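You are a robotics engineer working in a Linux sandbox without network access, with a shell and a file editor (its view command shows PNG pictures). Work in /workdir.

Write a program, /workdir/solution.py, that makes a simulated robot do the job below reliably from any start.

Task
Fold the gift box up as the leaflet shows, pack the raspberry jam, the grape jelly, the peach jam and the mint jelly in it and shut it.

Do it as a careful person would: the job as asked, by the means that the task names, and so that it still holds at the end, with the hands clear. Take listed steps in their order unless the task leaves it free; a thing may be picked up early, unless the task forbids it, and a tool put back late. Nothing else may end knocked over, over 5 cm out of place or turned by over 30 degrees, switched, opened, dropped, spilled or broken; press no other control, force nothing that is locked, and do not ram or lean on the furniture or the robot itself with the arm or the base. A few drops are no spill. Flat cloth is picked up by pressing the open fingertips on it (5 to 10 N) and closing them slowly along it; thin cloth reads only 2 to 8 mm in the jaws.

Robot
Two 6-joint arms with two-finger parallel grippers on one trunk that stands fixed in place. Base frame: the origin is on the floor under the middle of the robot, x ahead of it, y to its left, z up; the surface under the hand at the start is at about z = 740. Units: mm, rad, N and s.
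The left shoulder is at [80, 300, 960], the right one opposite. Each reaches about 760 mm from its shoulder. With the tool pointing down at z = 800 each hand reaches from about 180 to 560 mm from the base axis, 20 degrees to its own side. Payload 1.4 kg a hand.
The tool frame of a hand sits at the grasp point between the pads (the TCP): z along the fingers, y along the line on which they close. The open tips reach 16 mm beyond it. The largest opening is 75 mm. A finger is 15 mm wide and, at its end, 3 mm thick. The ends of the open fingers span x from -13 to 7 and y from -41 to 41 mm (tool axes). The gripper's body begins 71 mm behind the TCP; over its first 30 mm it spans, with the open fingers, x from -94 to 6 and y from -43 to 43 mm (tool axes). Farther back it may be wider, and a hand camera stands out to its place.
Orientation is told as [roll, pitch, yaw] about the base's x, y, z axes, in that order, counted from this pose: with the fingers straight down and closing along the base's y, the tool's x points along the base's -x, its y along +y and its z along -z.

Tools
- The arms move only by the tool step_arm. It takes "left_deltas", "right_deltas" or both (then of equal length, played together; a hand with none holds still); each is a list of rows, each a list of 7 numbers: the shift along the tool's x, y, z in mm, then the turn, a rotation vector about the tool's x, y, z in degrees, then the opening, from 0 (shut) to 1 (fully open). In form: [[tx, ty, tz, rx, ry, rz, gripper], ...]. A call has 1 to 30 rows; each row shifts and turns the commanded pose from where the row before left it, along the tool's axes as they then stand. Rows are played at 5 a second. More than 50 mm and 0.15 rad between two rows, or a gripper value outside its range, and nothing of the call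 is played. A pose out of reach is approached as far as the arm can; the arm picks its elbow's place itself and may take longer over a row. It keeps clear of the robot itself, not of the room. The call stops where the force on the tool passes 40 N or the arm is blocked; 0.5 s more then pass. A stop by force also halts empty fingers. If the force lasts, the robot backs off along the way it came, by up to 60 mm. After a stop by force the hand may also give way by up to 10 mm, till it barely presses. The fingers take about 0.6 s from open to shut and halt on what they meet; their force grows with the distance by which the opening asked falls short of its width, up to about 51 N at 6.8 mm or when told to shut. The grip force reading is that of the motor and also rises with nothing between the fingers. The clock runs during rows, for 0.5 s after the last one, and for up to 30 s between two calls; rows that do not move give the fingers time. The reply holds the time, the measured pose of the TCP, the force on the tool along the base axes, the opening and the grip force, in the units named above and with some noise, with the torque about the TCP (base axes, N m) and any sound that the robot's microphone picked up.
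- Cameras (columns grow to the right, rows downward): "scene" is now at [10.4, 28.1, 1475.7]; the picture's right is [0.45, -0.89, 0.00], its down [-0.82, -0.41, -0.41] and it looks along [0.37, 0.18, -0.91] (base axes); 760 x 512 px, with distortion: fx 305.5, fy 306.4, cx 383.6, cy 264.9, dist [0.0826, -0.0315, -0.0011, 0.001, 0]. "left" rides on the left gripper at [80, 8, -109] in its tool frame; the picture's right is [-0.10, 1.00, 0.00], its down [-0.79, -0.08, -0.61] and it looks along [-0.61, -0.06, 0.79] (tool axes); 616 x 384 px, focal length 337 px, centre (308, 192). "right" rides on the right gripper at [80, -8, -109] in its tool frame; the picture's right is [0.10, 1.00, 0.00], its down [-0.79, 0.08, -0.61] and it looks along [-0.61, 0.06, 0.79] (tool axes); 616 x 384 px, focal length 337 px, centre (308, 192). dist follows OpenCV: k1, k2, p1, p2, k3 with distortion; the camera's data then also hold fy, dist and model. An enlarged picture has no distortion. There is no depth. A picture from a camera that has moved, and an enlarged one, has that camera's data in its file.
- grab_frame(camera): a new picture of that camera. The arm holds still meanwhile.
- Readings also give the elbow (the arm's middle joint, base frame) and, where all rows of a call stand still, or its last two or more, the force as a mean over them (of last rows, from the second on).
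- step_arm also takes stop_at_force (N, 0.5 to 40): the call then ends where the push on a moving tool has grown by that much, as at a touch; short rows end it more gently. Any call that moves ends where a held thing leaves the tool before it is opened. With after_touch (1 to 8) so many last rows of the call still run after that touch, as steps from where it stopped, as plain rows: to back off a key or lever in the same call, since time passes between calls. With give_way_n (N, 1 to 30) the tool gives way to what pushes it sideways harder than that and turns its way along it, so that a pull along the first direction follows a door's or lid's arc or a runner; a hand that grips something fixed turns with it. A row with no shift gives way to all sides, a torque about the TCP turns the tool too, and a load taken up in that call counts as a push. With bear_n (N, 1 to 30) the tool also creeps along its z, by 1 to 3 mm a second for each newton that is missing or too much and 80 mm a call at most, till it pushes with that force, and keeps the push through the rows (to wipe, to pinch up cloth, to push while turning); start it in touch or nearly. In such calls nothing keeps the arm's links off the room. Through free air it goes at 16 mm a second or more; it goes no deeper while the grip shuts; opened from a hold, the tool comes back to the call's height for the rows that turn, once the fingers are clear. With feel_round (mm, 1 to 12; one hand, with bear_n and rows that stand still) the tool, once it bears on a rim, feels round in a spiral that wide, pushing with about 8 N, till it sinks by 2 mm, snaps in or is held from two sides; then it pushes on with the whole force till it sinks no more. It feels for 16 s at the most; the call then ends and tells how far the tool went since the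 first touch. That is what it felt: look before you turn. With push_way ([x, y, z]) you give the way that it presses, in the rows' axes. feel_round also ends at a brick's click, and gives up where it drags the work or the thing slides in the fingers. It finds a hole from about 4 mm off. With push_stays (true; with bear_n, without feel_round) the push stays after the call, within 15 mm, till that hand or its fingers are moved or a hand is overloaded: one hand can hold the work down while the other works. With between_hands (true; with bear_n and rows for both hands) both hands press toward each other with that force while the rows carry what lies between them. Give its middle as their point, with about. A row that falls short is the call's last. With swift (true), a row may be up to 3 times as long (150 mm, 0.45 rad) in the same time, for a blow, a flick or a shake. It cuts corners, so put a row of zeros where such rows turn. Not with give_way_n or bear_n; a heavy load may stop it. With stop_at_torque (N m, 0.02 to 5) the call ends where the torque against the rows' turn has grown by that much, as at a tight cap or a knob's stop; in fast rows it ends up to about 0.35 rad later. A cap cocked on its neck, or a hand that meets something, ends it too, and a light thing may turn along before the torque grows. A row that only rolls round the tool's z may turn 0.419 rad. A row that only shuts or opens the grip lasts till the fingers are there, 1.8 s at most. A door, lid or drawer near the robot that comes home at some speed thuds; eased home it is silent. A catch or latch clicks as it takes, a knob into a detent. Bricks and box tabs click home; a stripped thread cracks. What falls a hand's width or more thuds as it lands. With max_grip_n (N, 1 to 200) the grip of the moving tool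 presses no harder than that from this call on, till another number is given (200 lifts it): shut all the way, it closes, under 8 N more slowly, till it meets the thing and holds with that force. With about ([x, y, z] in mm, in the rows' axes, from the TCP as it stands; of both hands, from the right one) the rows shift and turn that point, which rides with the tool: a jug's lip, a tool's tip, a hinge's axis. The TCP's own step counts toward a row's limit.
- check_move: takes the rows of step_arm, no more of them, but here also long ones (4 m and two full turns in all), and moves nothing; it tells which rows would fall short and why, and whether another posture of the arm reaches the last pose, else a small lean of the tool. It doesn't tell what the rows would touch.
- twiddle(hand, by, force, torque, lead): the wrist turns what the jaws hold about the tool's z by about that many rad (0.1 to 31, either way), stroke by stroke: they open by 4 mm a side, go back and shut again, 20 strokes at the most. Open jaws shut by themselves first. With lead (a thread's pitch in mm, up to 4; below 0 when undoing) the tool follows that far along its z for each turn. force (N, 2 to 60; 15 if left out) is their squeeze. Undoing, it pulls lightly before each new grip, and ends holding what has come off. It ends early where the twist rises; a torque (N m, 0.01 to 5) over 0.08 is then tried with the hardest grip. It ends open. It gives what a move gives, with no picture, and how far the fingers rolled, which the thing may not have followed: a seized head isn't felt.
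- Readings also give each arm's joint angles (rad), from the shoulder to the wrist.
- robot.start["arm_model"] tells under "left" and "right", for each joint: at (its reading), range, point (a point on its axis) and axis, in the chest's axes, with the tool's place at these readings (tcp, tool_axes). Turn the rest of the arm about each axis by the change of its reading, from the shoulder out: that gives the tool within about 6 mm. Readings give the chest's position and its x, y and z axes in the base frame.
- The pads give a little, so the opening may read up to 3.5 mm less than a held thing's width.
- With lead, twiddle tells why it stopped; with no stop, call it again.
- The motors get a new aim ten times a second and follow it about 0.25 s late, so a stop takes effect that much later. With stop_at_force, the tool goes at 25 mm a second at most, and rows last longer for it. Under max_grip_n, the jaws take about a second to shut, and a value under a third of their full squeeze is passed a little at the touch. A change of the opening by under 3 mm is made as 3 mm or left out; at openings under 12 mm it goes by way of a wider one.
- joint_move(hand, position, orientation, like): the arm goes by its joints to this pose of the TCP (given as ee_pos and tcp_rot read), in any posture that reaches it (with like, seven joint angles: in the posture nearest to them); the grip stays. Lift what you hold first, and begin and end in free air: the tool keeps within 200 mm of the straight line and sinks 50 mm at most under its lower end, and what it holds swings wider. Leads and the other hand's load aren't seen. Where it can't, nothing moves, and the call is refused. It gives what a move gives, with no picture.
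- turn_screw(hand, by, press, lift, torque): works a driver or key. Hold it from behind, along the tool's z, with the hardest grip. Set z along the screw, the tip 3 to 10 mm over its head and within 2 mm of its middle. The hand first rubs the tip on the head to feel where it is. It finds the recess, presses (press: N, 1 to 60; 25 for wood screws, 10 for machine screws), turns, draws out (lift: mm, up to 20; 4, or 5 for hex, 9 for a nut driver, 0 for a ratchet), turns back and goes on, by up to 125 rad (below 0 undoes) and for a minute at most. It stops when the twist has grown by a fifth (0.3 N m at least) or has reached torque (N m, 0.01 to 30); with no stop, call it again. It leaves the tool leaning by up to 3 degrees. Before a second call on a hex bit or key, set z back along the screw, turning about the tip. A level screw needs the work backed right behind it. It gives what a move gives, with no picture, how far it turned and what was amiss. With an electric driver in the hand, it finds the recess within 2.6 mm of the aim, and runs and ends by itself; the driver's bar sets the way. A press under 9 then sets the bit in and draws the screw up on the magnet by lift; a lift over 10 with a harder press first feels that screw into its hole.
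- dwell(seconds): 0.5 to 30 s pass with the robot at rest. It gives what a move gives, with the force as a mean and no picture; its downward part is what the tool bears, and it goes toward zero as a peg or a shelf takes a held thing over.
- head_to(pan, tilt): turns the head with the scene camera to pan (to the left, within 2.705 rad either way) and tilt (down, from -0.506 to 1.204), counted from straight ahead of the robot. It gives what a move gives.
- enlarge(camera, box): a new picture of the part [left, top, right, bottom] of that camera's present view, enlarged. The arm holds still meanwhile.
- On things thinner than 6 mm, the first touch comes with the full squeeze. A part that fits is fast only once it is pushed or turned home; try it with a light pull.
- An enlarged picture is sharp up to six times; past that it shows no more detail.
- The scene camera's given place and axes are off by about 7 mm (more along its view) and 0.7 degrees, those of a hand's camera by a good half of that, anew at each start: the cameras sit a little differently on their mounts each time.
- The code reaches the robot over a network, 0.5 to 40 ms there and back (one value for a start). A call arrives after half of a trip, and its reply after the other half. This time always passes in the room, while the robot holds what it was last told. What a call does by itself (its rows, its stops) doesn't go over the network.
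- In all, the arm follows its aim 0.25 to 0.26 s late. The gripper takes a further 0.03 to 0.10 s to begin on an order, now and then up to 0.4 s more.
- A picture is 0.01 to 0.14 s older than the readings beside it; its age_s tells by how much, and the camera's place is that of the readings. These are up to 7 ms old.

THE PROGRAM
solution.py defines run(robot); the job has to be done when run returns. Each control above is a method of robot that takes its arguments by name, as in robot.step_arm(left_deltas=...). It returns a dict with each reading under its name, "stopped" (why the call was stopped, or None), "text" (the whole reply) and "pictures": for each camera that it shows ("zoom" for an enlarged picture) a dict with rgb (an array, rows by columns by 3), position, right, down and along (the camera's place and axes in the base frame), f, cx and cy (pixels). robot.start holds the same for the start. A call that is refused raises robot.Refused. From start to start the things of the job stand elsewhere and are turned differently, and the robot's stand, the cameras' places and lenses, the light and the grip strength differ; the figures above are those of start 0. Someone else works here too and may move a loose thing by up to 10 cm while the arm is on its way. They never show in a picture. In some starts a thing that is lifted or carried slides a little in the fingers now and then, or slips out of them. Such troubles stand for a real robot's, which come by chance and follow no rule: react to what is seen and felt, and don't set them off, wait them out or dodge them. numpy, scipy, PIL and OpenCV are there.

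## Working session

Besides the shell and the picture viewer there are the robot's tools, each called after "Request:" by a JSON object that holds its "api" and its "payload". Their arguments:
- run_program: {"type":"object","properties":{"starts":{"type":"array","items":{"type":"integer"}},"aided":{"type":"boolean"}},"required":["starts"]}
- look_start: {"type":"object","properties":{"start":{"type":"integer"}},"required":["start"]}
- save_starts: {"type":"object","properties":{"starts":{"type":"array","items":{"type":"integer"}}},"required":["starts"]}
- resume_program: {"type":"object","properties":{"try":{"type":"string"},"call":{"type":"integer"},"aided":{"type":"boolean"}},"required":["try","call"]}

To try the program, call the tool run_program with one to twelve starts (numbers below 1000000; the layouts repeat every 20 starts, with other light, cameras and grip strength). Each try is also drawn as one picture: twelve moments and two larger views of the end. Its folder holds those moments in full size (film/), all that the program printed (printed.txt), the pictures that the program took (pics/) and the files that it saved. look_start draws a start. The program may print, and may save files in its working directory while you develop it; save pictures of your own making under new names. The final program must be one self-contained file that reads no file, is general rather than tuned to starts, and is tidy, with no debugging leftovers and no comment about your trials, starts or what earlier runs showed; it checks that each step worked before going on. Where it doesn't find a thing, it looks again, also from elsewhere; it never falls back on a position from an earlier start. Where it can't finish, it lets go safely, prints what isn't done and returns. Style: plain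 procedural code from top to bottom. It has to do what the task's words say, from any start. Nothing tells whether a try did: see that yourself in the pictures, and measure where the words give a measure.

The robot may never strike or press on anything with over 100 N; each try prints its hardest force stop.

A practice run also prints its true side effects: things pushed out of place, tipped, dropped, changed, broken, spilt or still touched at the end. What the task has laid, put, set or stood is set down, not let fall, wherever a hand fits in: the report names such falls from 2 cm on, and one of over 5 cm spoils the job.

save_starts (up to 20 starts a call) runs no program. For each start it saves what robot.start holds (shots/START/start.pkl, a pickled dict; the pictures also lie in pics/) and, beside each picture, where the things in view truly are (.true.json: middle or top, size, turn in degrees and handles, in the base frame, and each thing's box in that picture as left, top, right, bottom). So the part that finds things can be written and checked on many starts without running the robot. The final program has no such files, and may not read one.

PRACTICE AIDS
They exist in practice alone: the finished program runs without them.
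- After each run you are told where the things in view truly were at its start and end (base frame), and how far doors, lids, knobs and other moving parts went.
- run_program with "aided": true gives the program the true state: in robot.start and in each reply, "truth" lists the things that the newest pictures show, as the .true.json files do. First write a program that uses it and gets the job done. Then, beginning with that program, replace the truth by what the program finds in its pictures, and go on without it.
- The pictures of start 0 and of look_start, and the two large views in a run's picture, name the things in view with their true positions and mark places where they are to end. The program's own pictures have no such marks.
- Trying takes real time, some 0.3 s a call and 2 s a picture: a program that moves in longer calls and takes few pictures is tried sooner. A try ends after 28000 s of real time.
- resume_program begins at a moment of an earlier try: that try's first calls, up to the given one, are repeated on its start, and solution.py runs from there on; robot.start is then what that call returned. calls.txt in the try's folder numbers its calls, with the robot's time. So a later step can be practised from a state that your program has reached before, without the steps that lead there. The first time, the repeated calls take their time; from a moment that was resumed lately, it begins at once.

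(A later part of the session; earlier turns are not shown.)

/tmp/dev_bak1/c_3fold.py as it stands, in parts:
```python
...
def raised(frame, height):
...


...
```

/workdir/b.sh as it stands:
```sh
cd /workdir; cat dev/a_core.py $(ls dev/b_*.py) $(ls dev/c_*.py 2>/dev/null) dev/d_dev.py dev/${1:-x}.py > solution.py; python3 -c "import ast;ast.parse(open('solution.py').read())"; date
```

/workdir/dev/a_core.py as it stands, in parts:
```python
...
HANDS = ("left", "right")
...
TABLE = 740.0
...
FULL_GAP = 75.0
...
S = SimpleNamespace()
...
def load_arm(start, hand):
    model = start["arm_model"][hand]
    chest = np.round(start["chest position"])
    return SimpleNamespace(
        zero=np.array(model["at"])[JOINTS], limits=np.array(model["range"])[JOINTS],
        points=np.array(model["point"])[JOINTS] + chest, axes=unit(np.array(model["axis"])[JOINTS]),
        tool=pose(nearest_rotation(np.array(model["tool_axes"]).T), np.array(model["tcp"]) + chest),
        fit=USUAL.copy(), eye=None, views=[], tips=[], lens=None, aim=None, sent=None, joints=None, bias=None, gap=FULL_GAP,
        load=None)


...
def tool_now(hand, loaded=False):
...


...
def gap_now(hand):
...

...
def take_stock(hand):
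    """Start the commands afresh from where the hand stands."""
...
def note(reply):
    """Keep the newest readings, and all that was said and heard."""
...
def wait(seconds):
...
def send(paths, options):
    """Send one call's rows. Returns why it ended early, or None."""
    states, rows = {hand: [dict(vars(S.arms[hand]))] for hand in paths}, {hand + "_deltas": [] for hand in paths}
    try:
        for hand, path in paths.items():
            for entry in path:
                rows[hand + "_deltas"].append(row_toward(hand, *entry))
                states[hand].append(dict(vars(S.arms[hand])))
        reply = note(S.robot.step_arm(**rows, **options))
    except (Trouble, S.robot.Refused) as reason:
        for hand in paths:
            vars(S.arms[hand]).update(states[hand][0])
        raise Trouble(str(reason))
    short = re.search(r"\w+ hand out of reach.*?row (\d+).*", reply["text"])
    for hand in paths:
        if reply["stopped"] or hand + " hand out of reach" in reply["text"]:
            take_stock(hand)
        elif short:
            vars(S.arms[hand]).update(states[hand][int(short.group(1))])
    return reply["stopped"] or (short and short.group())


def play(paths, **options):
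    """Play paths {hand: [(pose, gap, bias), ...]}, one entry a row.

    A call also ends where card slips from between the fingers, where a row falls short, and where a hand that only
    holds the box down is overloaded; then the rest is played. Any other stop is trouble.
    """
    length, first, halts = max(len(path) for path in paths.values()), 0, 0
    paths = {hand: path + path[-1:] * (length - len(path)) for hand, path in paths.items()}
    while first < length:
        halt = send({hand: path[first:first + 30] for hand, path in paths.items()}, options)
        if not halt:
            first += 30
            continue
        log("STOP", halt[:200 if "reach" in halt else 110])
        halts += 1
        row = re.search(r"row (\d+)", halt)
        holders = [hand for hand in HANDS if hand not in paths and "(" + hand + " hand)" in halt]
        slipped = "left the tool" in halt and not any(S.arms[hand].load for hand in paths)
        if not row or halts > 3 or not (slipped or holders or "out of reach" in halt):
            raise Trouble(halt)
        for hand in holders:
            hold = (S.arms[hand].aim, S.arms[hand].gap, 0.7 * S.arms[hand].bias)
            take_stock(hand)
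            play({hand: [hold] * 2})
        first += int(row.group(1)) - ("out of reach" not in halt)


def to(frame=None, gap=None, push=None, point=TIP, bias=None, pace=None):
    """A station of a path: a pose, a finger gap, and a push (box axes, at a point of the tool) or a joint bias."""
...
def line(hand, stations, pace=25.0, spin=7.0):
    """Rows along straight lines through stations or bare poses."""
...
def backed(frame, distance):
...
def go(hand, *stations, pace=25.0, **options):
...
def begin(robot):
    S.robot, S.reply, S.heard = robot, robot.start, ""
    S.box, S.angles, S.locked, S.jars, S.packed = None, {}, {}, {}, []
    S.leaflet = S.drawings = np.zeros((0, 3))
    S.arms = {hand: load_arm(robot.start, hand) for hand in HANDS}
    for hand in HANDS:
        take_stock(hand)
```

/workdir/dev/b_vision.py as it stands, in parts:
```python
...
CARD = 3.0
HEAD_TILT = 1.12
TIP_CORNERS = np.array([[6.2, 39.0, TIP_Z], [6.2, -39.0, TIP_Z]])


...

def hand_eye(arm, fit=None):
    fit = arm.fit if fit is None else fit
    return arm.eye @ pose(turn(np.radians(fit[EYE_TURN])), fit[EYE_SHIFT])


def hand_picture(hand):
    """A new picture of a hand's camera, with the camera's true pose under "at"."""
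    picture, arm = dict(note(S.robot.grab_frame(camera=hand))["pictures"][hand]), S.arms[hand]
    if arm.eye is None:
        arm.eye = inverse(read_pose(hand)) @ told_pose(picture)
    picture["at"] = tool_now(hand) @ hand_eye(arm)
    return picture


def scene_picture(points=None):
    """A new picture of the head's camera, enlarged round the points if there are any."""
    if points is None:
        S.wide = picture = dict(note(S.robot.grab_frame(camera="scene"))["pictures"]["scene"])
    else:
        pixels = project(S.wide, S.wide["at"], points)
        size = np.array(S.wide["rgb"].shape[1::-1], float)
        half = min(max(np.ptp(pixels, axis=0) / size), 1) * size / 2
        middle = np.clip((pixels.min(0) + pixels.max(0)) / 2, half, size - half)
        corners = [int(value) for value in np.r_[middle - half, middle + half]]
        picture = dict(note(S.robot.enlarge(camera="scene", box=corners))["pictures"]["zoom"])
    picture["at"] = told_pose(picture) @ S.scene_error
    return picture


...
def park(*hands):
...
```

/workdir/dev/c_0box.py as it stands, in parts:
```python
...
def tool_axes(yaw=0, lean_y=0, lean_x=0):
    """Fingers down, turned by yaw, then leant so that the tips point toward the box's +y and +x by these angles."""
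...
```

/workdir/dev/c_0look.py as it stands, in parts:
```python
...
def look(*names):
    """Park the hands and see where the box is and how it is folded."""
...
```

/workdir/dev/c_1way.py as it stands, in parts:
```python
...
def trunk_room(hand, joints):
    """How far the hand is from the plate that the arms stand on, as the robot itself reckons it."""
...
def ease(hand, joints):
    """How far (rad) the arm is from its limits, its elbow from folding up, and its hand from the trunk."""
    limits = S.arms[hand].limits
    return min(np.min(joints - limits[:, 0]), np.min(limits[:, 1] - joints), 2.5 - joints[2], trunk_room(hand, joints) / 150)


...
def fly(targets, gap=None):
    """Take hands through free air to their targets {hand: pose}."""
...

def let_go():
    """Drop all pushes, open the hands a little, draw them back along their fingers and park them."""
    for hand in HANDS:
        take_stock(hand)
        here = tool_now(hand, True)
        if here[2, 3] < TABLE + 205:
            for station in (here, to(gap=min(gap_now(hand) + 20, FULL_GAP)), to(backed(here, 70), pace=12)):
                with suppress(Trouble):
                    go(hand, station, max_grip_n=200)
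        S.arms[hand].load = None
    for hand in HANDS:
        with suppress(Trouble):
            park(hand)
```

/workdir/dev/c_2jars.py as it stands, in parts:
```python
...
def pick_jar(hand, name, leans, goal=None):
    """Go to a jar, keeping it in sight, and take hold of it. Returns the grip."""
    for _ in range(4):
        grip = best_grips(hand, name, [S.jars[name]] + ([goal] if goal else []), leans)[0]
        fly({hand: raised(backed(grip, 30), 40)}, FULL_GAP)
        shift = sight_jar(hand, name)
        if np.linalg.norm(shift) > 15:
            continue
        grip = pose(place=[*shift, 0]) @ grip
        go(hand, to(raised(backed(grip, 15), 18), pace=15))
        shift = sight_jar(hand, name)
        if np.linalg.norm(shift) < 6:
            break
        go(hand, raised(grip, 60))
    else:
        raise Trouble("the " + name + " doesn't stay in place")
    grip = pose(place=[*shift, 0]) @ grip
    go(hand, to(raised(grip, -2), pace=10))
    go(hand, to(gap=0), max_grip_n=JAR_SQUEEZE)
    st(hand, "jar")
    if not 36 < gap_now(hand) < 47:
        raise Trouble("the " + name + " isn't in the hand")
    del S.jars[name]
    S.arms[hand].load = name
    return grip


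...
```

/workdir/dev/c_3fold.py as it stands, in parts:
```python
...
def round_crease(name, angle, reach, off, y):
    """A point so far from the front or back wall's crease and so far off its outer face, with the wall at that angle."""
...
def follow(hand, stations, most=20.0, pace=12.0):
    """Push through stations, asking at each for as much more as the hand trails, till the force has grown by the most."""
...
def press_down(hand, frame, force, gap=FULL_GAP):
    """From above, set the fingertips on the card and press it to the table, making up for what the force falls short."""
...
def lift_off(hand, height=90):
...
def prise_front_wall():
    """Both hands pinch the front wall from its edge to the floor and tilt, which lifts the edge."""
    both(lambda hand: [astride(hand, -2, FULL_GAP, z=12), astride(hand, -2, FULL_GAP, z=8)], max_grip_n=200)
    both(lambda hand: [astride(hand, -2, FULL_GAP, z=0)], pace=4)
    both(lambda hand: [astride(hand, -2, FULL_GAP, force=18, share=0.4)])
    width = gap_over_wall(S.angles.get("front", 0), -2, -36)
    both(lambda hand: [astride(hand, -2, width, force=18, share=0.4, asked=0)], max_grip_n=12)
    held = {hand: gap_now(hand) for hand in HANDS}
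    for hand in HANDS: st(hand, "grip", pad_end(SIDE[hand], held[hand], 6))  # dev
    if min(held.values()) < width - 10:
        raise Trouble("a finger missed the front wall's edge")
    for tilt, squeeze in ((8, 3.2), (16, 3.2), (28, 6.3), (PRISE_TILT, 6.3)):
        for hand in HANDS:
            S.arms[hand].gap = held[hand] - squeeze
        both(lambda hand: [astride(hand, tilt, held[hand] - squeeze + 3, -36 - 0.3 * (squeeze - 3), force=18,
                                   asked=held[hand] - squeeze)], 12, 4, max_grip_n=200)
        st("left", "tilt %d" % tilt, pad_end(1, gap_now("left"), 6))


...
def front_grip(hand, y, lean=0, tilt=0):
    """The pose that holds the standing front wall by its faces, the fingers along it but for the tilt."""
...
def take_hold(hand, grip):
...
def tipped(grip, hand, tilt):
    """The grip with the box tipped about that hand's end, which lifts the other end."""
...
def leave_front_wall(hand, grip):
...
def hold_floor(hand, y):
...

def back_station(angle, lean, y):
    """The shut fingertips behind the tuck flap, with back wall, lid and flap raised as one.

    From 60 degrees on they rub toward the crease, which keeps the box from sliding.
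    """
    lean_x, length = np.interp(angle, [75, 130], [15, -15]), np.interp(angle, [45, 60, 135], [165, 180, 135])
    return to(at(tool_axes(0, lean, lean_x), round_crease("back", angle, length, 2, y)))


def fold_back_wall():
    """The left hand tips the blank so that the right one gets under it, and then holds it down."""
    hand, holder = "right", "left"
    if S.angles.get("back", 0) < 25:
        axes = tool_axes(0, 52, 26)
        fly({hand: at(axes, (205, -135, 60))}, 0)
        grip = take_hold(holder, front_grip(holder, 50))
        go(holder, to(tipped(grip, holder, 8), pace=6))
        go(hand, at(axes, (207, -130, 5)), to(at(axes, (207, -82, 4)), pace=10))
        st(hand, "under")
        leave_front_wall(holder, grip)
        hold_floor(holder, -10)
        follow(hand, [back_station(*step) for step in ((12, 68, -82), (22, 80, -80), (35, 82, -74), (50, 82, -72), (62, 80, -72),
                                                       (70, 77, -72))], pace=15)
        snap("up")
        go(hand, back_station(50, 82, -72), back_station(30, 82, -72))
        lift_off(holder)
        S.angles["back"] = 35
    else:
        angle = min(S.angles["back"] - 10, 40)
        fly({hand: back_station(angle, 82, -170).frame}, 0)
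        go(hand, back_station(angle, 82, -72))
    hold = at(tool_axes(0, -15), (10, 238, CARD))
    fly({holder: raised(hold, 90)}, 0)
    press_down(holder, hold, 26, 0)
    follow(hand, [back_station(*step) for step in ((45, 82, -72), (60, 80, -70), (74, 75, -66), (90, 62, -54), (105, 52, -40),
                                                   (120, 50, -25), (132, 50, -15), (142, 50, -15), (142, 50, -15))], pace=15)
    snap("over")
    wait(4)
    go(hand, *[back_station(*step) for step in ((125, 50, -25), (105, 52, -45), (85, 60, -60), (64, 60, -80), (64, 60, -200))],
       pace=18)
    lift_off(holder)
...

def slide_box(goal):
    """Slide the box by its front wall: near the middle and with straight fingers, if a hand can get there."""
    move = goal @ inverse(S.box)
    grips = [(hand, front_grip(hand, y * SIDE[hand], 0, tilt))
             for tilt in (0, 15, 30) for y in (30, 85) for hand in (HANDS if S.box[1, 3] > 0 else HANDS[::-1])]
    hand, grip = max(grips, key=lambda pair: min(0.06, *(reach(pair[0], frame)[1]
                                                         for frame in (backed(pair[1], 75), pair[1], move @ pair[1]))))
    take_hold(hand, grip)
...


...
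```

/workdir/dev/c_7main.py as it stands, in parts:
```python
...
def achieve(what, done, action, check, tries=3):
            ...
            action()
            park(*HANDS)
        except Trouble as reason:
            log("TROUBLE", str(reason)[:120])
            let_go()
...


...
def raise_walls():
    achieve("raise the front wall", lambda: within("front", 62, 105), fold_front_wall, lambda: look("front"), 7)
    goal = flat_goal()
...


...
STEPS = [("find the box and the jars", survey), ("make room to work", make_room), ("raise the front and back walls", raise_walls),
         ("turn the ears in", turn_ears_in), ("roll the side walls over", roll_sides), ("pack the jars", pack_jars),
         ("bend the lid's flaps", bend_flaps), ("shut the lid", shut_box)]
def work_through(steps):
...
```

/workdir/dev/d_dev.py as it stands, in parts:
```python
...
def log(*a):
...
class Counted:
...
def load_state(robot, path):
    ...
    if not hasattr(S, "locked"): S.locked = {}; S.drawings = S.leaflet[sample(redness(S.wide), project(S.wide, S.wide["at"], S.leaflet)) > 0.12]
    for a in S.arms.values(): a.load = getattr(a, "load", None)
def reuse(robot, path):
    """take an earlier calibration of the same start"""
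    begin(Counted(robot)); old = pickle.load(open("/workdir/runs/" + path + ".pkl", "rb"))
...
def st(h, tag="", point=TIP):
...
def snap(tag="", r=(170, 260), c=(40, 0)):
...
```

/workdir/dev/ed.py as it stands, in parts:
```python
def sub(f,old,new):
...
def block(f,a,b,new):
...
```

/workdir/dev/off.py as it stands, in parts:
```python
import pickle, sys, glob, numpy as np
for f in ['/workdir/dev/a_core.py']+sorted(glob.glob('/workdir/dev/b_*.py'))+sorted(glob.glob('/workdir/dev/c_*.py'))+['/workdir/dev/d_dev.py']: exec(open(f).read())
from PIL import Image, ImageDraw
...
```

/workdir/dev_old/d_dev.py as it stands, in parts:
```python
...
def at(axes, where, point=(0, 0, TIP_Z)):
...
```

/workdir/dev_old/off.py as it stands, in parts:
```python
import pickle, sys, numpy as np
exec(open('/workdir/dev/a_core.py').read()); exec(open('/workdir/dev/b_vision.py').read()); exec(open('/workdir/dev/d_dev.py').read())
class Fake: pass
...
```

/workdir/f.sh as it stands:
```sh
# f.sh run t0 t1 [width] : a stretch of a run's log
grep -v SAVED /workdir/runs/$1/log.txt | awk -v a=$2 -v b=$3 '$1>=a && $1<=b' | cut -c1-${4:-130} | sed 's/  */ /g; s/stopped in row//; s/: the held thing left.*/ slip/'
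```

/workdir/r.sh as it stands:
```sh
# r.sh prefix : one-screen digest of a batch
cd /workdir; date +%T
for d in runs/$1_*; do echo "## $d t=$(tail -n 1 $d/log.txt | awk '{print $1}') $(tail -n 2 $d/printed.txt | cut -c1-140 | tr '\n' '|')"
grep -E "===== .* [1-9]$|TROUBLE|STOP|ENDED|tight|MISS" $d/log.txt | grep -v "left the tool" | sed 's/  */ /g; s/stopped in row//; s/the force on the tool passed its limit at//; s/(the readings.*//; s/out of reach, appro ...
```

```bash
cd /workdir; cat dev/ed.py; python3 - <<'E'
exec(open("dev/ed.py").read())
# colour balance
sub("b_vision.py", '''def hand_eye(arm, fit=None):''', '''def colour_gains(picture):
    """The gains that take a camera's colour cast out, judged by the greenest thing in its picture, the table."""
    rgb = cv2.blur(picture["rgb"].astype(np.float32), (7, 7)).reshape(-1, 3)
    tints = np.log((rgb + 2) / (rgb[:, 1:2] + 2))[rgb[:, 1] > 0.4 * np.median(rgb[:, 1])]
    table = np.median(tints[tints[:, 0] < np.percentile(tints[:, 0], 4) + 0.05], axis=0)
    return np.exp(np.clip(TABLE_TINT - table, -0.2, 0.2))


def take_picture(camera, corners=None):
    """A new picture, or an enlarged part of one, without the camera's colour cast."""
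    if corners is None:
        picture = note(S.robot.grab_frame(camera=camera))["pictures"][camera]
    else:
        picture = note(S.robot.enlarge(camera=camera, box=corners))["pictures"]["zoom"]
    return {**picture, "rgb": np.uint8(np.clip(picture["rgb"] * S.gains[camera] + 0.5, 0, 255))}


def hand_eye(arm, fit=None):''')
sub("b_vision.py", 'picture, arm = dict(note(S.robot.grab_frame(camera=hand))["pictures"][hand]), S.arms[hand]', 'picture, arm = take_picture(hand), S.arms[hand]')
sub("b_vision.py", 'S.wide = picture = dict(note(S.robot.grab_frame(camera="scene"))["pictures"]["scene"])', 'S.wide = picture = take_picture("scene")')
sub("b_vision.py", '''        corners = [int(value) for value in np.r_[middle - half, middle + half]]
        picture = dict(note(S.robot.enlarge(camera="scene", box=corners))["pictures"]["zoom"])''', '''        picture = take_picture("scene", [int(value) for value in np.r_[middle - half, middle + half]])''')
sub("b_vision.py", 'HEAD_TILT = 1.12\n', 'HEAD_TILT = 1.12\nTABLE_TINT = np.array([-0.185, 0, -0.235])\n')
sub("b_vision.py", '''    park(*HANDS)
    S.scene_error = np.eye(4)
''', '''    S.gains = {camera: colour_gains(S.robot.start["pictures"][camera]) for camera in ("scene", *HANDS)}
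    park(*HANDS)
    S.scene_error = np.eye(4)
''')
sub("d_dev.py", '''    for a in S.arms.values(): a.load = getattr(a, "load", None)
''', '''    for a in S.arms.values(): a.load = getattr(a, "load", None)
    if not hasattr(S, "gains"): S.gains = {c: colour_gains({"rgb": cv2.imread("/workdir/runs/%s/pics/000_%s.png" % (path.split("/")[0], c))[..., ::-1]}) for c in ("scene", *HANDS)}
''')
# back wall
block("c_3fold.py", "def back_station(", "def slide_box(", '''def back_station(angle, lean, y):
    """The shut fingertips behind the tuck flap, with back wall, lid and flap raised as one."""
    lean_x, length = np.interp(angle, [75, 130], [15, -15]), np.interp(angle, [100, 135], [165, 135])
    return to(at(tool_axes(0, lean, lean_x), round_crease("back", angle, length, 2, y)))


# The fingertips' way round the back wall's crease: the wall's angle, their lean toward the middle, and their y.
BACK_PATH = [(12, 68, -82), (22, 80, -80), (35, 82, -74), (45, 82, -72), (60, 80, -70), (74, 75, -68), (90, 62, -56),
             (105, 52, -42), (120, 50, -28), (132, 50, -20), (142, 50, -20), (142, 50, -20)]


def start_back_wall(hand, holder):
    """The holder tips the blank so that the other hand gets under it. That one raises it a first time and stays behind it."""
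    axes = tool_axes(0, 52, 26)
    fly({hand: at(axes, (205, -135, 60))}, 0)
    grip = take_hold(holder, front_grip(holder, 50))
    go(holder, to(tipped(grip, holder, 8), pace=6))
    go(hand, at(axes, (207, -130, 5)), to(at(axes, (207, -82, 4)), pace=10))
    st(hand, "under")
    leave_front_wall(holder, grip)
    hold_floor(holder, -10)
    follow(hand, [back_station(*step) for step in BACK_PATH[:5] + [(70, 77, -72)]], pace=15)
    snap("up")
    go(hand, back_station(50, 82, -72), back_station(30, 82, -72))
    lift_off(holder)
    S.angles["back"] = 35


def fold_back_wall():
    """Turn the back wall well past upright, with the blank held down by its side flap, out of the lid's way."""
    hand, holder = "right", "left"
    flat = S.angles.get("back", 0) < 18
    if flat:
        start_back_wall(hand, holder)
    hold = at(tool_axes(0, -15), (10, 238, CARD))
    fly({holder: raised(hold, 90)}, 0)
    go(holder, to(raised(hold, 7), pace=25 if flat else 8))
    press_down(holder, hold, 26, 0)
    behind = 35 if flat else min(S.angles["back"] - 8, 40)
    if not flat:
        lean = np.interp(behind, [12, 22], [68, 80])
        fly({hand: back_station(behind, lean, -170).frame}, 0)
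        go(hand, back_station(behind, lean, -80))
    follow(hand, [back_station(*step) for step in BACK_PATH if step[0] > behind], pace=15)
    snap("over")
    wait(4)
    go(hand, *[back_station(*step) for step in ((125, 50, -28), (105, 52, -45), (85, 60, -60), (64, 60, -80), (64, 60, -200))],
       pace=18)
    lift_off(holder)
    S.angles["back"] = 78


''')
sub("c_3fold.py", "if min(held.values()) < width - 10:", "if min(held.values()) < 30:")
sub("c_7main.py", 'lambda: look("front"), 7)', 'lambda: look("front"), 9)')
E
grep -n "def block" -A3 dev/ed.py; sh f.sh 057_start22 225 290 140 | grep -E " f r|press|over|up" | head -30
```

```text
def sub(f,old,new):
    f='/workdir/dev/'+f; s=open(f).read(); assert old in s,(f,old[:60]); open(f,'w').write(s.replace(old,new))
def block(f,a,b,new):
    f='/workdir/dev/'+f; s=open(f).read(); i=s.index(a); j=s.index(b,i) if b else len(s); open(f,'w').write(s[:i]+new+s[j:])
3:def block(f,a,b,new):
4-    f='/workdir/dev/'+f; s=open(f).read(); i=s.index(a); j=s.index(b,i) if b else len(s); open(f,'w').write(s[:i]+new+s[j:])
 248.4 press l 11,-11,5 e -1,1,-2 F -2,-1,19 g75 
 249.6 f r 203,-83,26 e 1,1,6 F -1,0,-2 g0 back=9 lid=6 
 250.5 f r 194,-81,57 e 2,1,3 F -1,-2,-3 g0 back=18 lid=9 
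 251.7 f r 181,-77,91 e -3,3,3 F 3,-3,-3 g0 back=32 
 252.8 f r 154,-72,129 e -1,0,0 F 2,-4,-3 g0 back=50 
 254.0 f r 129,-71,159 e -1,-1,-2 F 1,-3,-4 g0 back=62 
 255.0 f r 108,-73,167 e -4,1,-3 F 4,-2,1 g0 back=70 
 255.0 up TRUTH ([348.0, 4.0, 741.0], -87.0, 0) 
 263.4 press l 8,240,2 e 2,-2,1 F 1,2,26 g0 
 264.6 f r 161,-72,113 e 0,0,3 F 2,0,0 g0 
 265.9 f r 137,-69,155 e -2,-1,1 F 4,-1,-2 g0 LI=2 LO=3 LT=2 lid=4 
 267.1 f r 100,-68,170 e -8,2,-5 F 4,-4,1 g0 lid=6 
 268.4 f r 40,-54,165 e 5,0,-2 F 3,-1,-1 g0 
 269.6 f r 7,-40,151 e -2,0,-1 F 2,-1,0 g0 LT=-0 
 270.7 f r -29,-25,129 e 1,0,-1 F 1,0,1 g0 LO=0 
 271.9 f r -50,-14,108 e 2,-1,-2 F 1,0,1 g0 back=131 
 272.8 f r -63,-14,90 e 1,-1,-2 F 2,0,3 g0 back=137 LBE=-2 lid=11 
 273.5 f r -65,-14,88 e 2,-1,-1 F 0,-1,2 g0 
 273.5 over TRUTH ([347.0, 4.0, 742.0], -87.0, 0) 
```

```bash
cd /workdir; python3 - <<'E'
exec(open("dev/ed.py").read())
sub("a_core.py", '''    for hand in paths:
        if reply["stopped"] or hand + " hand out of reach" in reply["text"]:
            take_stock(hand)
        elif short:
''', '''    for hand in HANDS:
        halted = reply["stopped"] and (hand in paths or "(" + hand + " hand)" in reply["stopped"])
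        if halted or hand + " hand out of reach" in reply["text"]:
            take_stock(hand)
        elif short and hand in paths:
''')
sub("a_core.py", '''    while first < length:
        halt = send(''', '''    while first < length:
        holds = {hand: (arm.aim, arm.gap, 0.7 * arm.bias) for hand, arm in S.arms.items() if hand not in paths}
        halt = send(''')
sub("a_core.py", '''holders = [hand for hand in HANDS if hand not in paths and "(" + hand + " hand)" in halt]''', '''holders = [hand for hand in holds if "(" + hand + " hand)" in halt]''')
sub("a_core.py", '''            hold = (S.arms[hand].aim, S.arms[hand].gap, 0.7 * S.arms[hand].bias)
            take_stock(hand)
            play({hand: [hold] * 2})
''', '''            play({hand: [holds[hand]] * 2})
''')
sub("a_core.py", "        load=None)", "        load=None, taken_from=None)")
block("c_1way.py", "def let_go():", None, '''def put_back(hand):
    """Lower the jar that a hand still holds onto the place where it was taken from."""
    here, grip = tool_now(hand, True), S.arms[hand].taken_from
    go(hand, here, to(raised(here, max(TABLE + 120 - here[2, 3], 0)), pace=12))
    fly({hand: raised(grip, 60)})
    go(hand, to(raised(grip, 6), pace=15), to(raised(grip, -2), pace=4))


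def let_go():
    """Stand jars down, drop all pushes, open the hands a little, draw them back along their fingers and park them."""
    for hand, arm in S.arms.items():
        if arm.load and gap_now(hand) > 30:
            with suppress(Trouble):
                put_back(hand)
        arm.load = None
    low = {hand: tool_now(hand, True) for hand in HANDS if tool_now(hand)[2, 3] < TABLE + 205}
    for stage in range(3 if low else 0):
        stations = {hand: (to(here), to(gap=min(gap_now(hand) + 20, FULL_GAP)), to(backed(here, 70), pace=12))[stage]
                    for hand, here in low.items()}
        with suppress(Trouble):
            play({hand: line(hand, [station, to()]) for hand, station in stations.items()}, **({"max_grip_n": 200} if stage == 2 else {}))
    for hand in HANDS:
        with suppress(Trouble):
            park(hand)
''')
sub("c_2jars.py", "    S.arms[hand].load = name\n", "    S.arms[hand].load, S.arms[hand].taken_from = name, grip\n")
E
cat > dev/x.py <<'E'
def run(robot):
    begin(Counted(robot)); work_through(STEPS[:3])
E
sh b.sh; sh f.sh 057_start20 40 66 160
```

```text
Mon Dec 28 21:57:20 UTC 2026
 40.9 sight r 627,272 626,272
 44.6 jar l 168,191,26 e 2,0,1 F 0,0,0 g42 
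 53.1 aside p 583,-87 540,-330 True
 57.2 sight p 583,-87 596,-86
 58.4 sight p 596,-86 589,-89
 58.4 MISS right 51.6 [0.4 1.3 0.4 1.2 1.7 0.4]
 58.4 TROUBLE the right arm can't reach there
 64.6 jars {'m': '488,-128', 'p': '582,-87', 'g': '546,320', 'r': '618,390'}
 64.6 ===== stand the jars aside 1
 64.6 aside p 582,-87 540,-330 True
```

```bash
cd /workdir; python3 - <<'E'
exec(open("dev/ed.py").read())
sub("c_1way.py", '''    """How far (rad) the arm is from its limits, its elbow from folding up, and its hand from the trunk."""
    limits = S.arms[hand].limits
    return min(np.min(joints - limits[:, 0]), np.min(limits[:, 1] - joints), 2.5 - joints[2], trunk_room(hand, joints) / 150)
''', '''    """How far (rad) the arm is from its limits, its elbow from straight or folded up, and its hand from the trunk."""
    limits = S.arms[hand].limits
    return min(*(joints - limits[:, 0]), *(limits[:, 1] - joints), joints[2] - 0.35, 2.5 - joints[2], trunk_room(hand, joints) / 150)
''')
E
cat > dev/x.py <<'E'
def run(robot):
    begin(Counted(robot)); work_through(STEPS)
E
sh b.sh
```

```text
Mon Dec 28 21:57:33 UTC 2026
```

Request:
{"api": "run_program", "payload": {"starts": [28,20,31,34], "aided": true}}

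```text
start 28: the program ran to its end; ended at 774 s after 556 calls; force stops 0; side effects: none; picture: runs/058_start28/film.png
truly, at the start (base frame, mm): gift box middle [343.0, -62.0, 741.0], turned -76.0 degrees; raspberry jam middle [305.0, 279.0, 761.0], turned 8.0 degrees; gift box inside top [347.0, -61.0, 743.0], turned -76.0 degrees; grape jelly middle [441.0, 187.0, 761.0], turned -73.0 degrees; peach jam middle [539.0, -402.0, 761.0], turned -155.0 degrees; mint jelly middle [440.0, -463.0, 761.0], turned -84.0 degrees; gift box right front ear middle [306.0, -213.0, 741.0], turned to -0.0 degrees (shut 90.0, open 0.0); gift box right outer wall middle [380.0, -214.0, 741.0], turned to -0.0 degrees (shut 90.0, open 0.0); gift box right wall top middle [389.0, -248.0, 741.0], turned to -0.0 degrees (shut 90.0, open 0.0); gift box left front ear middle [240.0, 54.0, 741.0], turned to -0.0 degrees (shut 90.0, open 0.0); gift box left outer wall middle [306.0, 89.0, 741.0], turned to -0.0 degrees (shut 90.0, open 0.0); gift box right inner wall middle [397.0, -282.0, 741.0], turned to -0.0 degrees (shut 90.0, open 0.0); gift box left wall top middle [297.0, 124.0, 741.0], turned to -0.0 degrees (shut 90.0, open 0.0); gift box left inner wall middle [289.0, 158.0, 741.0], turned to -0.0 degrees (shut 90.0, open 0.0); gift box right back ear middle [446.0, -179.0, 741.0], turned to 0.0 degrees (shut 90.0, open 0.0); gift box left back ear middle [380.0, 89.0, 741.0], turned to 0.0 degrees (shut 90.0, open 0.0)
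truly, at the end (base frame, mm): gift box middle [396.0, -3.0, 741.0], turned -91.0 degrees; gift box left wall top middle [398.0, 117.0, 806.0], turned to 93.8 degrees (shut 90.0, open 0.0); gift box left front ear middle [374.0, 117.0, 772.0], turned to 89.3 degrees (shut 90.0, open 0.0); gift box left outer wall middle [398.0, 120.0, 774.0], turned to 89.6 degrees (shut 90.0, open 0.0); gift box right wall top middle [393.0, -123.0, 806.0], turned to 94.2 degrees (shut 90.0, open 0.0); gift box left inner wall middle [398.0, 113.0, 774.0], turned to 85.6 degrees (shut 90.0, open 0.0); gift box left lid wing middle [401.0, 107.0, 782.0], turned to 93.8 degrees (shut 90.0, open 0.0); gift box right front ear middle [369.0, -123.0, 772.0], turned to 89.3 degrees (shut 90.0, open 0.0); gift box right outer wall middle [393.0, -127.0, 774.0], turned to 89.6 degrees (shut 90.0, open 0.0); gift box right inner wall middle [393.0, -120.0, 774.0], turned to 85.2 degrees (shut 90.0, open 0.0); gift box right lid wing middle [396.0, -114.0, 782.0], turned to 92.4 degrees (shut 90.0, open 0.0)
truly, parts that move: gift box right front ear turns from 90 (shut) to 0 (open) degrees: -0 at the start, -0 to 144.2 on the way, 89.3 at the end; gift box right outer wall turns from 90 (shut) to 0 (open) degrees: -0 at the start, -0 to 90.4 on the way, 89.6 at the end; gift box right wall top turns from 90 (shut) to 0 (open) degrees: -0 at the start, -0 to 99.9 on the way, 94.2 at the end; gift box left front ear turns from 90 (shut) to 0 (open) degrees: -0 at the start, -0 to 151.4 on the way, 89.3 at the end; gift box left outer wall turns from 90 (shut) to 0 (open) degrees: -0 at the start, -0 to 90.4 on the way, 89.6 at the end; gift box right inner wall turns from 90 (shut) to 0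 (open) degrees: -0 at the start, -0 to 110.6 on the way, 85.2 at the end; gift box left wall top turns from 90 (shut) to 0 (open) degrees: -0 at the start, -0.5 to 99.7 on the way, 93.8 at the end; gift box left inner wall turns from 90 (shut) to 0 (open) degrees: -0 at the start, -0 to 110.5 on the way, 85.6 at the end
The box is folded, packed and shut.

start 20: the program ran to its end; ended at 833 s after 590 calls; force stops 0; side effects: none; picture: runs/058_start20/film.png
truly, at the start (base frame, mm): gift box middle [417.0, 128.0, 741.0], turned -103.0 degrees; raspberry jam middle [622.0, 278.0, 761.0], turned -13.0 degrees; gift box inside top [421.0, 127.0, 743.0], turned -103.0 degrees; grape jelly middle [541.0, 326.0, 761.0], turned 118.0 degrees; peach jam middle [578.0, -81.0, 761.0], turned 57.0 degrees; mint jelly middle [484.0, -122.0, 761.0], turned 97.0 degrees; gift box left front ear middle [377.0, 279.0, 741.0], turned to -0.0 degrees (shut 90.0, open 0.0); gift box front wall middle [345.0, 144.0, 741.0], turned to -0.0 degrees (shut 90.0, open 0.0); gift box left outer wall middle [451.0, 281.0, 741.0], turned to -0.0 degrees (shut 90.0, open 0.0); gift box left wall top middle [459.0, 316.0, 741.0], turned to -0.0 degrees (shut 90.0, open 0.0); gift box left inner wall middle [466.0, 350.0, 741.0], turned to -0.0 degrees (shut 90.0, open 0.0); gift box left back ear middle [517.0, 247.0, 741.0], turned to 0.0 degrees (shut 90.0, open 0.0); gift box back wall middle [489.0, 112.0, 741.0], turned to -0.0 degrees (shut 90.0, open 0.0); gift box right front ear middle [316.0, 10.0, 741.0], turned to -0.0 degrees (shut 90.0, open 0.0); gift box left lid wing middle [588.0, 228.0, 741.0], turned to 0.0 degrees (shut 90.0, open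 0.0); gift box right outer wall middle [383.0, -24.0, 741.0], turned to -0.0 degrees (shut 90.0, open 0.0)
truly, at the end (base frame, mm): gift box middle [396.0, -4.0, 741.0], turned -89.0 degrees; gift box right wall top middle [398.0, -124.0, 806.0], turned to 94.1 degrees (shut 90.0, open 0.0); gift box right front ear middle [374.0, -125.0, 772.0], turned to 89.3 degrees (shut 90.0, open 0.0); gift box right outer wall middle [398.0, -128.0, 774.0], turned to 89.6 degrees (shut 90.0, open 0.0); gift box right inner wall middle [398.0, -121.0, 774.0], turned to 85.3 degrees (shut 90.0, open 0.0); gift box left wall top middle [394.0, 116.0, 806.0], turned to 93.1 degrees (shut 90.0, open 0.0); gift box right lid wing middle [401.0, -115.0, 782.0], turned to 93.2 degrees (shut 90.0, open 0.0); gift box left front ear middle [370.0, 115.0, 772.0], turned to 89.3 degrees (shut 90.0, open 0.0); gift box left outer wall middle [394.0, 119.0, 774.0], turned to 89.6 degrees (shut 90.0, open 0.0); gift box left inner wall middle [394.0, 112.0, 774.0], turned to 86.2 degrees (shut 90.0, open 0.0); gift box left lid wing middle [397.0, 106.0, 782.0], turned to 94.4 degrees (shut 90.0, open 0.0)
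truly, parts that move: gift box left front ear turns from 90 (shut) to 0 (open) degrees: -0 at the start, -1.8 to 148 on the way, 89.3 at the end; gift box front wall turns from 90 (shut) to 0 (open) degrees: -0 at the start, -0 to 135.3 on the way, 89.2 at the end; gift box left outer wall turns from 90 (shut) to 0 (open) degrees: -0 at the start, -0 to 90.4 on the way, 89.6 at the end; gift box left wall top turns from 90 (shut) to 0 (open) degrees: -0 at the start, -0.5 to 99.6 on the way, 93.1 at the end; gift box left inner wall turns from 90 (shut) to 0 (open) degrees: -0 at the start, -0 to 110.3 on the way, 86.2 at the end; gift box left back ear turns from 90 (shut) to 0 (open) degrees: 0 at the start, -4.2 to 145.3 on the way, 89.3 at the end; gift box back wall turns from 90 (shut) to 0 (open) degrees: -0 at the start, -0 to 91.2 on the way, 91.2 at the end; gift box right front ear turns from 90 (shut) to 0 (open) degrees: -0 at the start, -1.8 to 144.7 on the way, 89.3 at the end
The box is folded, packed and shut.

start 31: the program ran to its end; ended at 998 s after 710 calls; force stops 0; side effects: none; picture: runs/058_start31/film.png
truly, at the start (base frame, mm): gift box middle [297.0, -20.0, 741.0], turned -98.0 degrees; raspberry jam middle [389.0, 228.0, 761.0], turned 102.0 degrees; gift box inside top [301.0, -20.0, 743.0], turned -98.0 degrees; peach jam middle [276.0, -370.0, 761.0], turned -20.0 degrees; mint jelly middle [447.0, -240.0, 761.0], turned -94.0 degrees; gift box right back ear middle [350.0, -166.0, 741.0], turned to 0.0 degrees (shut 90.0, open 0.0); gift box left outer wall middle [318.0, 135.0, 741.0], turned to -0.0 degrees (shut 90.0, open 0.0); gift box left wall top middle [323.0, 170.0, 741.0], turned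 to -0.0 degrees (shut 90.0, open 0.0); gift box right lid wing middle [423.0, -173.0, 741.0], turned to 0.0 degrees (shut 90.0, open 0.0); gift box left front ear middle [244.0, 127.0, 741.0], turned to -0.0 degrees (shut 90.0, open 0.0); gift box left back ear middle [387.0, 107.0, 741.0], turned to 0.0 degrees (shut 90.0, open 0.0); gift box right outer wall middle [277.0, -174.0, 741.0], turned to -0.0 degrees (shut 90.0, open 0.0); gift box right wall top middle [272.0, -210.0, 741.0], turned to -0.0 degrees (shut 90.0, open 0.0); gift box left inner wall middle [328.0, 205.0, 741.0], turned to -0.0 degrees (shut 90.0, open 0.0); gift box right inner wall middle [267.0, -244.0, 741.0], turned to -0.0 degrees (shut 90.0, open 0.0); gift box front wall middle [224.0, -10.0, 741.0], turned to -0.0 degrees (shut 90.0, open 0.0)
truly, at the end (base frame, mm): gift box middle [388.0, -10.0, 741.0], turned -90.0 degrees; gift box right wall top middle [387.0, -130.0, 806.0], turned to 92.6 degrees (shut 90.0, open 0.0); gift box right front ear middle [363.0, -130.0, 772.0], turned to 89.3 degrees (shut 90.0, open 0.0); gift box right outer wall middle [387.0, -134.0, 774.0], turned to 89.6 degrees (shut 90.0, open 0.0); gift box right inner wall middle [387.0, -127.0, 775.0], turned to 86.7 degrees (shut 90.0, open 0.0); gift box right lid wing middle [390.0, -121.0, 782.0], turned to 93.1 degrees (shut 90.0, open 0.0); gift box left wall top middle [388.0, 110.0, 806.0], turned to 92.5 degrees (shut 90.0, open 0.0); gift box left front ear middle [364.0, 110.0, 772.0], turned to 89.3 degrees (shut 90.0, open 0.0); gift box left outer wall middle [388.0, 113.0, 774.0], turned to 89.6 degrees (shut 90.0, open 0.0); gift box left inner wall middle [388.0, 106.0, 775.0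], turned to 86.9 degrees (shut 90.0, open 0.0); gift box left lid wing middle [391.0, 100.0, 782.0], turned to 94.3 degrees (shut 90.0, open 0.0)
truly, parts that move: gift box right back ear turns from 90 (shut) to 0 (open) degrees: 0 at the start, -1.1 to 144.6 on the way, 89.3 at the end; gift box left outer wall turns from 90 (shut) to 0 (open) degrees: -0 at the start, -0 to 90.4 on the way, 89.6 at the end; gift box left wall top turns from 90 (shut) to 0 (open) degrees: -0 at the start, -0.4 to 99.7 on the way, 92.5 at the end; gift box right lid wing turns from 90 (shut) to 0 (open) degrees: 0 at the start, 0 to 160.9 on the way, 93.1 at the end; gift box left front ear turns from 90 (shut) to 0 (open) degrees: -0 at the start, -1.1 to 145.8 on the way, 89.3 at the end; gift box left back ear turns from 90 (shut) to 0 (open) degrees: 0 at the start, -4.8 to 138.8 on the way, 89.3 at the end; gift box right outer wall turns from 90 (shut) to 0 (open) degrees: -0 at the start, -0.3 to 90.4 on the way, 89.6 at the end; gift box right wall top turns from 90 (shut) to 0 (open) degrees: -0 at the start, -0 to 99.8 on the way, 92.6 at the end
The box is folded, packed and shut.

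start 34: the program ran to its end; ended at 849 s after 606 calls; force stops 0; side effects: none; picture: runs/058_start34/film.png
truly, at the start (base frame, mm): gift box middle [249.0, 4.0, 741.0], turned -90.0 degrees; raspberry jam middle [377.0, 286.0, 761.0], turned -110.0 degrees; gift box inside top [253.0, 4.0, 743.0], turned -90.0 degrees; grape jelly middle [468.0, 369.0, 761.0], turned -137.0 degrees; peach jam middle [262.0, -307.0, 761.0], turned 82.0 degrees; mint jelly middle [375.0, -251.0, 761.0], turned 91.0 degrees; gift box left back ear middle [321.0, 141.0, 741.0], turned to 0.0 degrees (shut 90.0, open 0.0); gift box left wall top middle [250.0, 196.0, 741.0], turned to -0.0 degrees (shut 90.0, open 0.0); gift box left lid wing middle [394.0, 138.0, 741.0], turned to 0.0 degrees (shut 90.0, open 0.0); gift box left inner wall middle [250.0, 231.0, 741.0], turned to -0.0 degrees (shut 90.0, open 0.0); gift box left outer wall middle [249.0, 160.0, 741.0], turned to -0.0 degrees (shut 90.0, open 0.0); gift box left front ear middle [177.0, 142.0, 741.0], turned to -0.0 degrees (shut 90.0, open 0.0); gift box right outer wall middle [248.0, -152.0, 741.0], turned to -0.0 degrees (shut 90.0, open 0.0); gift box right back ear middle [320.0, -134.0, 741.0], turned to 0.0 degrees (shut 90.0, open 0.0); gift box right front ear middle [176.0, -133.0, 741.0], turned to -0.0 degrees (shut 90.0, open 0.0); gift box back wall middle [323.0, 4.0, 741.0], turned to -0.0 degrees (shut 90.0, open 0.0)
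truly, at the end (base frame, mm): gift box middle [402.0, 0.0, 741.0], turned -89.0 degrees; gift box right wall top middle [403.0, -121.0, 806.0], turned to 94.2 degrees (shut 90.0, open 0.0); gift box right front ear middle [379.0, -121.0, 772.0], turned to 89.3 degrees (shut 90.0, open 0.0); gift box right outer wall middle [403.0, -124.0, 774.0], turned to 89.6 degrees (shut 90.0, open 0.0); gift box left wall top middle [401.0, 120.0, 806.0], turned to 93.5 degrees (shut 90.0, open 0.0); gift box right inner wall middle [403.0, -117.0, 774.0], turned to 85.2 degrees (shut 90.0, open 0.0); gift box right lid wing middle [406.0, -111.0, 782.0], turned to 93.2 degrees (shut 90.0, open 0.0); gift box left front ear middle [377.0, 120.0, 772.0], turned to 89.3 degrees (shut 90.0, open 0.0); gift box left outer wall middle [401.0, 123.0, 774.0], turned to 89.6 degrees (shut 90.0, open 0.0); gift box left inner wall middle [401.0, 116.0, 774.0], turned to 85.8 degrees (shut 90.0, open 0.0); gift box left lid wing middle [404.0, 111.0, 782.0], turned to 92.6 degrees (shut 90.0, open 0.0)
truly, parts that move: gift box left back ear turns from 90 (shut) to 0 (open) degrees: 0 at the start, -4.9 to 147.7 on the way, 89.3 at the end; gift box left wall top turns from 90 (shut) to 0 (open) degrees: -0 at the start, -0.5 to 99.8 on the way, 93.5 at the end; gift box left lid wing turns from 90 (shut) to 0 (open) degrees: 0 at the start, 0 to 160.7 on the way, 92.6 at the end; gift box left inner wall turns from 90 (shut) to 0 (open) degrees: -0 at the start, -0 to 107.5 on the way, 85.8 at the end; gift box left outer wall turns from 90 (shut) to 0 (open) degrees: -0 at the start, -0 to 90.4 on the way, 89.6 at the end; gift box left front ear turns from 90 (shut) to 0 (open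) degrees: -0 at the start, -0.1 to 150 on the way, 89.3 at the end; gift box right outer wall turns from 90 (shut) to 0 (open) degrees: -0 at the start, -0.2 to 90.4 on the way, 89.6 at the end; gift box right back ear turns from 90 (shut) to 0 (open) degrees: 0 at the start, -1.1 to 144.1 on the way, 89.3 at the end
The box is folded, packed and shut.
```

```bash
cd /workdir; sh r.sh 058 120 14
```

```text
22:31:29
## runs/058_start20 t=832.7 The box is folded, packed and shut.|
 179.9 again: raise the front wall 1
 531.1 again: lock the left side wall 1
## runs/058_start28 t=774.1 The box is folded, packed and shut.|
 170.0 again: raise the front wall 1
## runs/058_start31 t=998.2 The box is folded, packed and shut.|
 125.1 again: slide the blank into reach 1
 245.0 again: raise the front wall 1
 283.7 STOP right hand : row 1 (row 1: the arm would meet the robot's body; short by 5.0 mm and 0.017 rad)
 300.2 again: raise the front wall 3
 725.0 TROUBLE the raspberry jam isn't where it was
 731.5 again: pack the raspberry jam 1
 783.2 TROUBLE the peach jam isn't where it was
 789.0 again: pack the peach jam 1
 974.7 again: shut the lid 1
## runs/058_start34 t=849.1 The box is folded, packed and shut.|
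 198.7 again: raise the front wall 1
```

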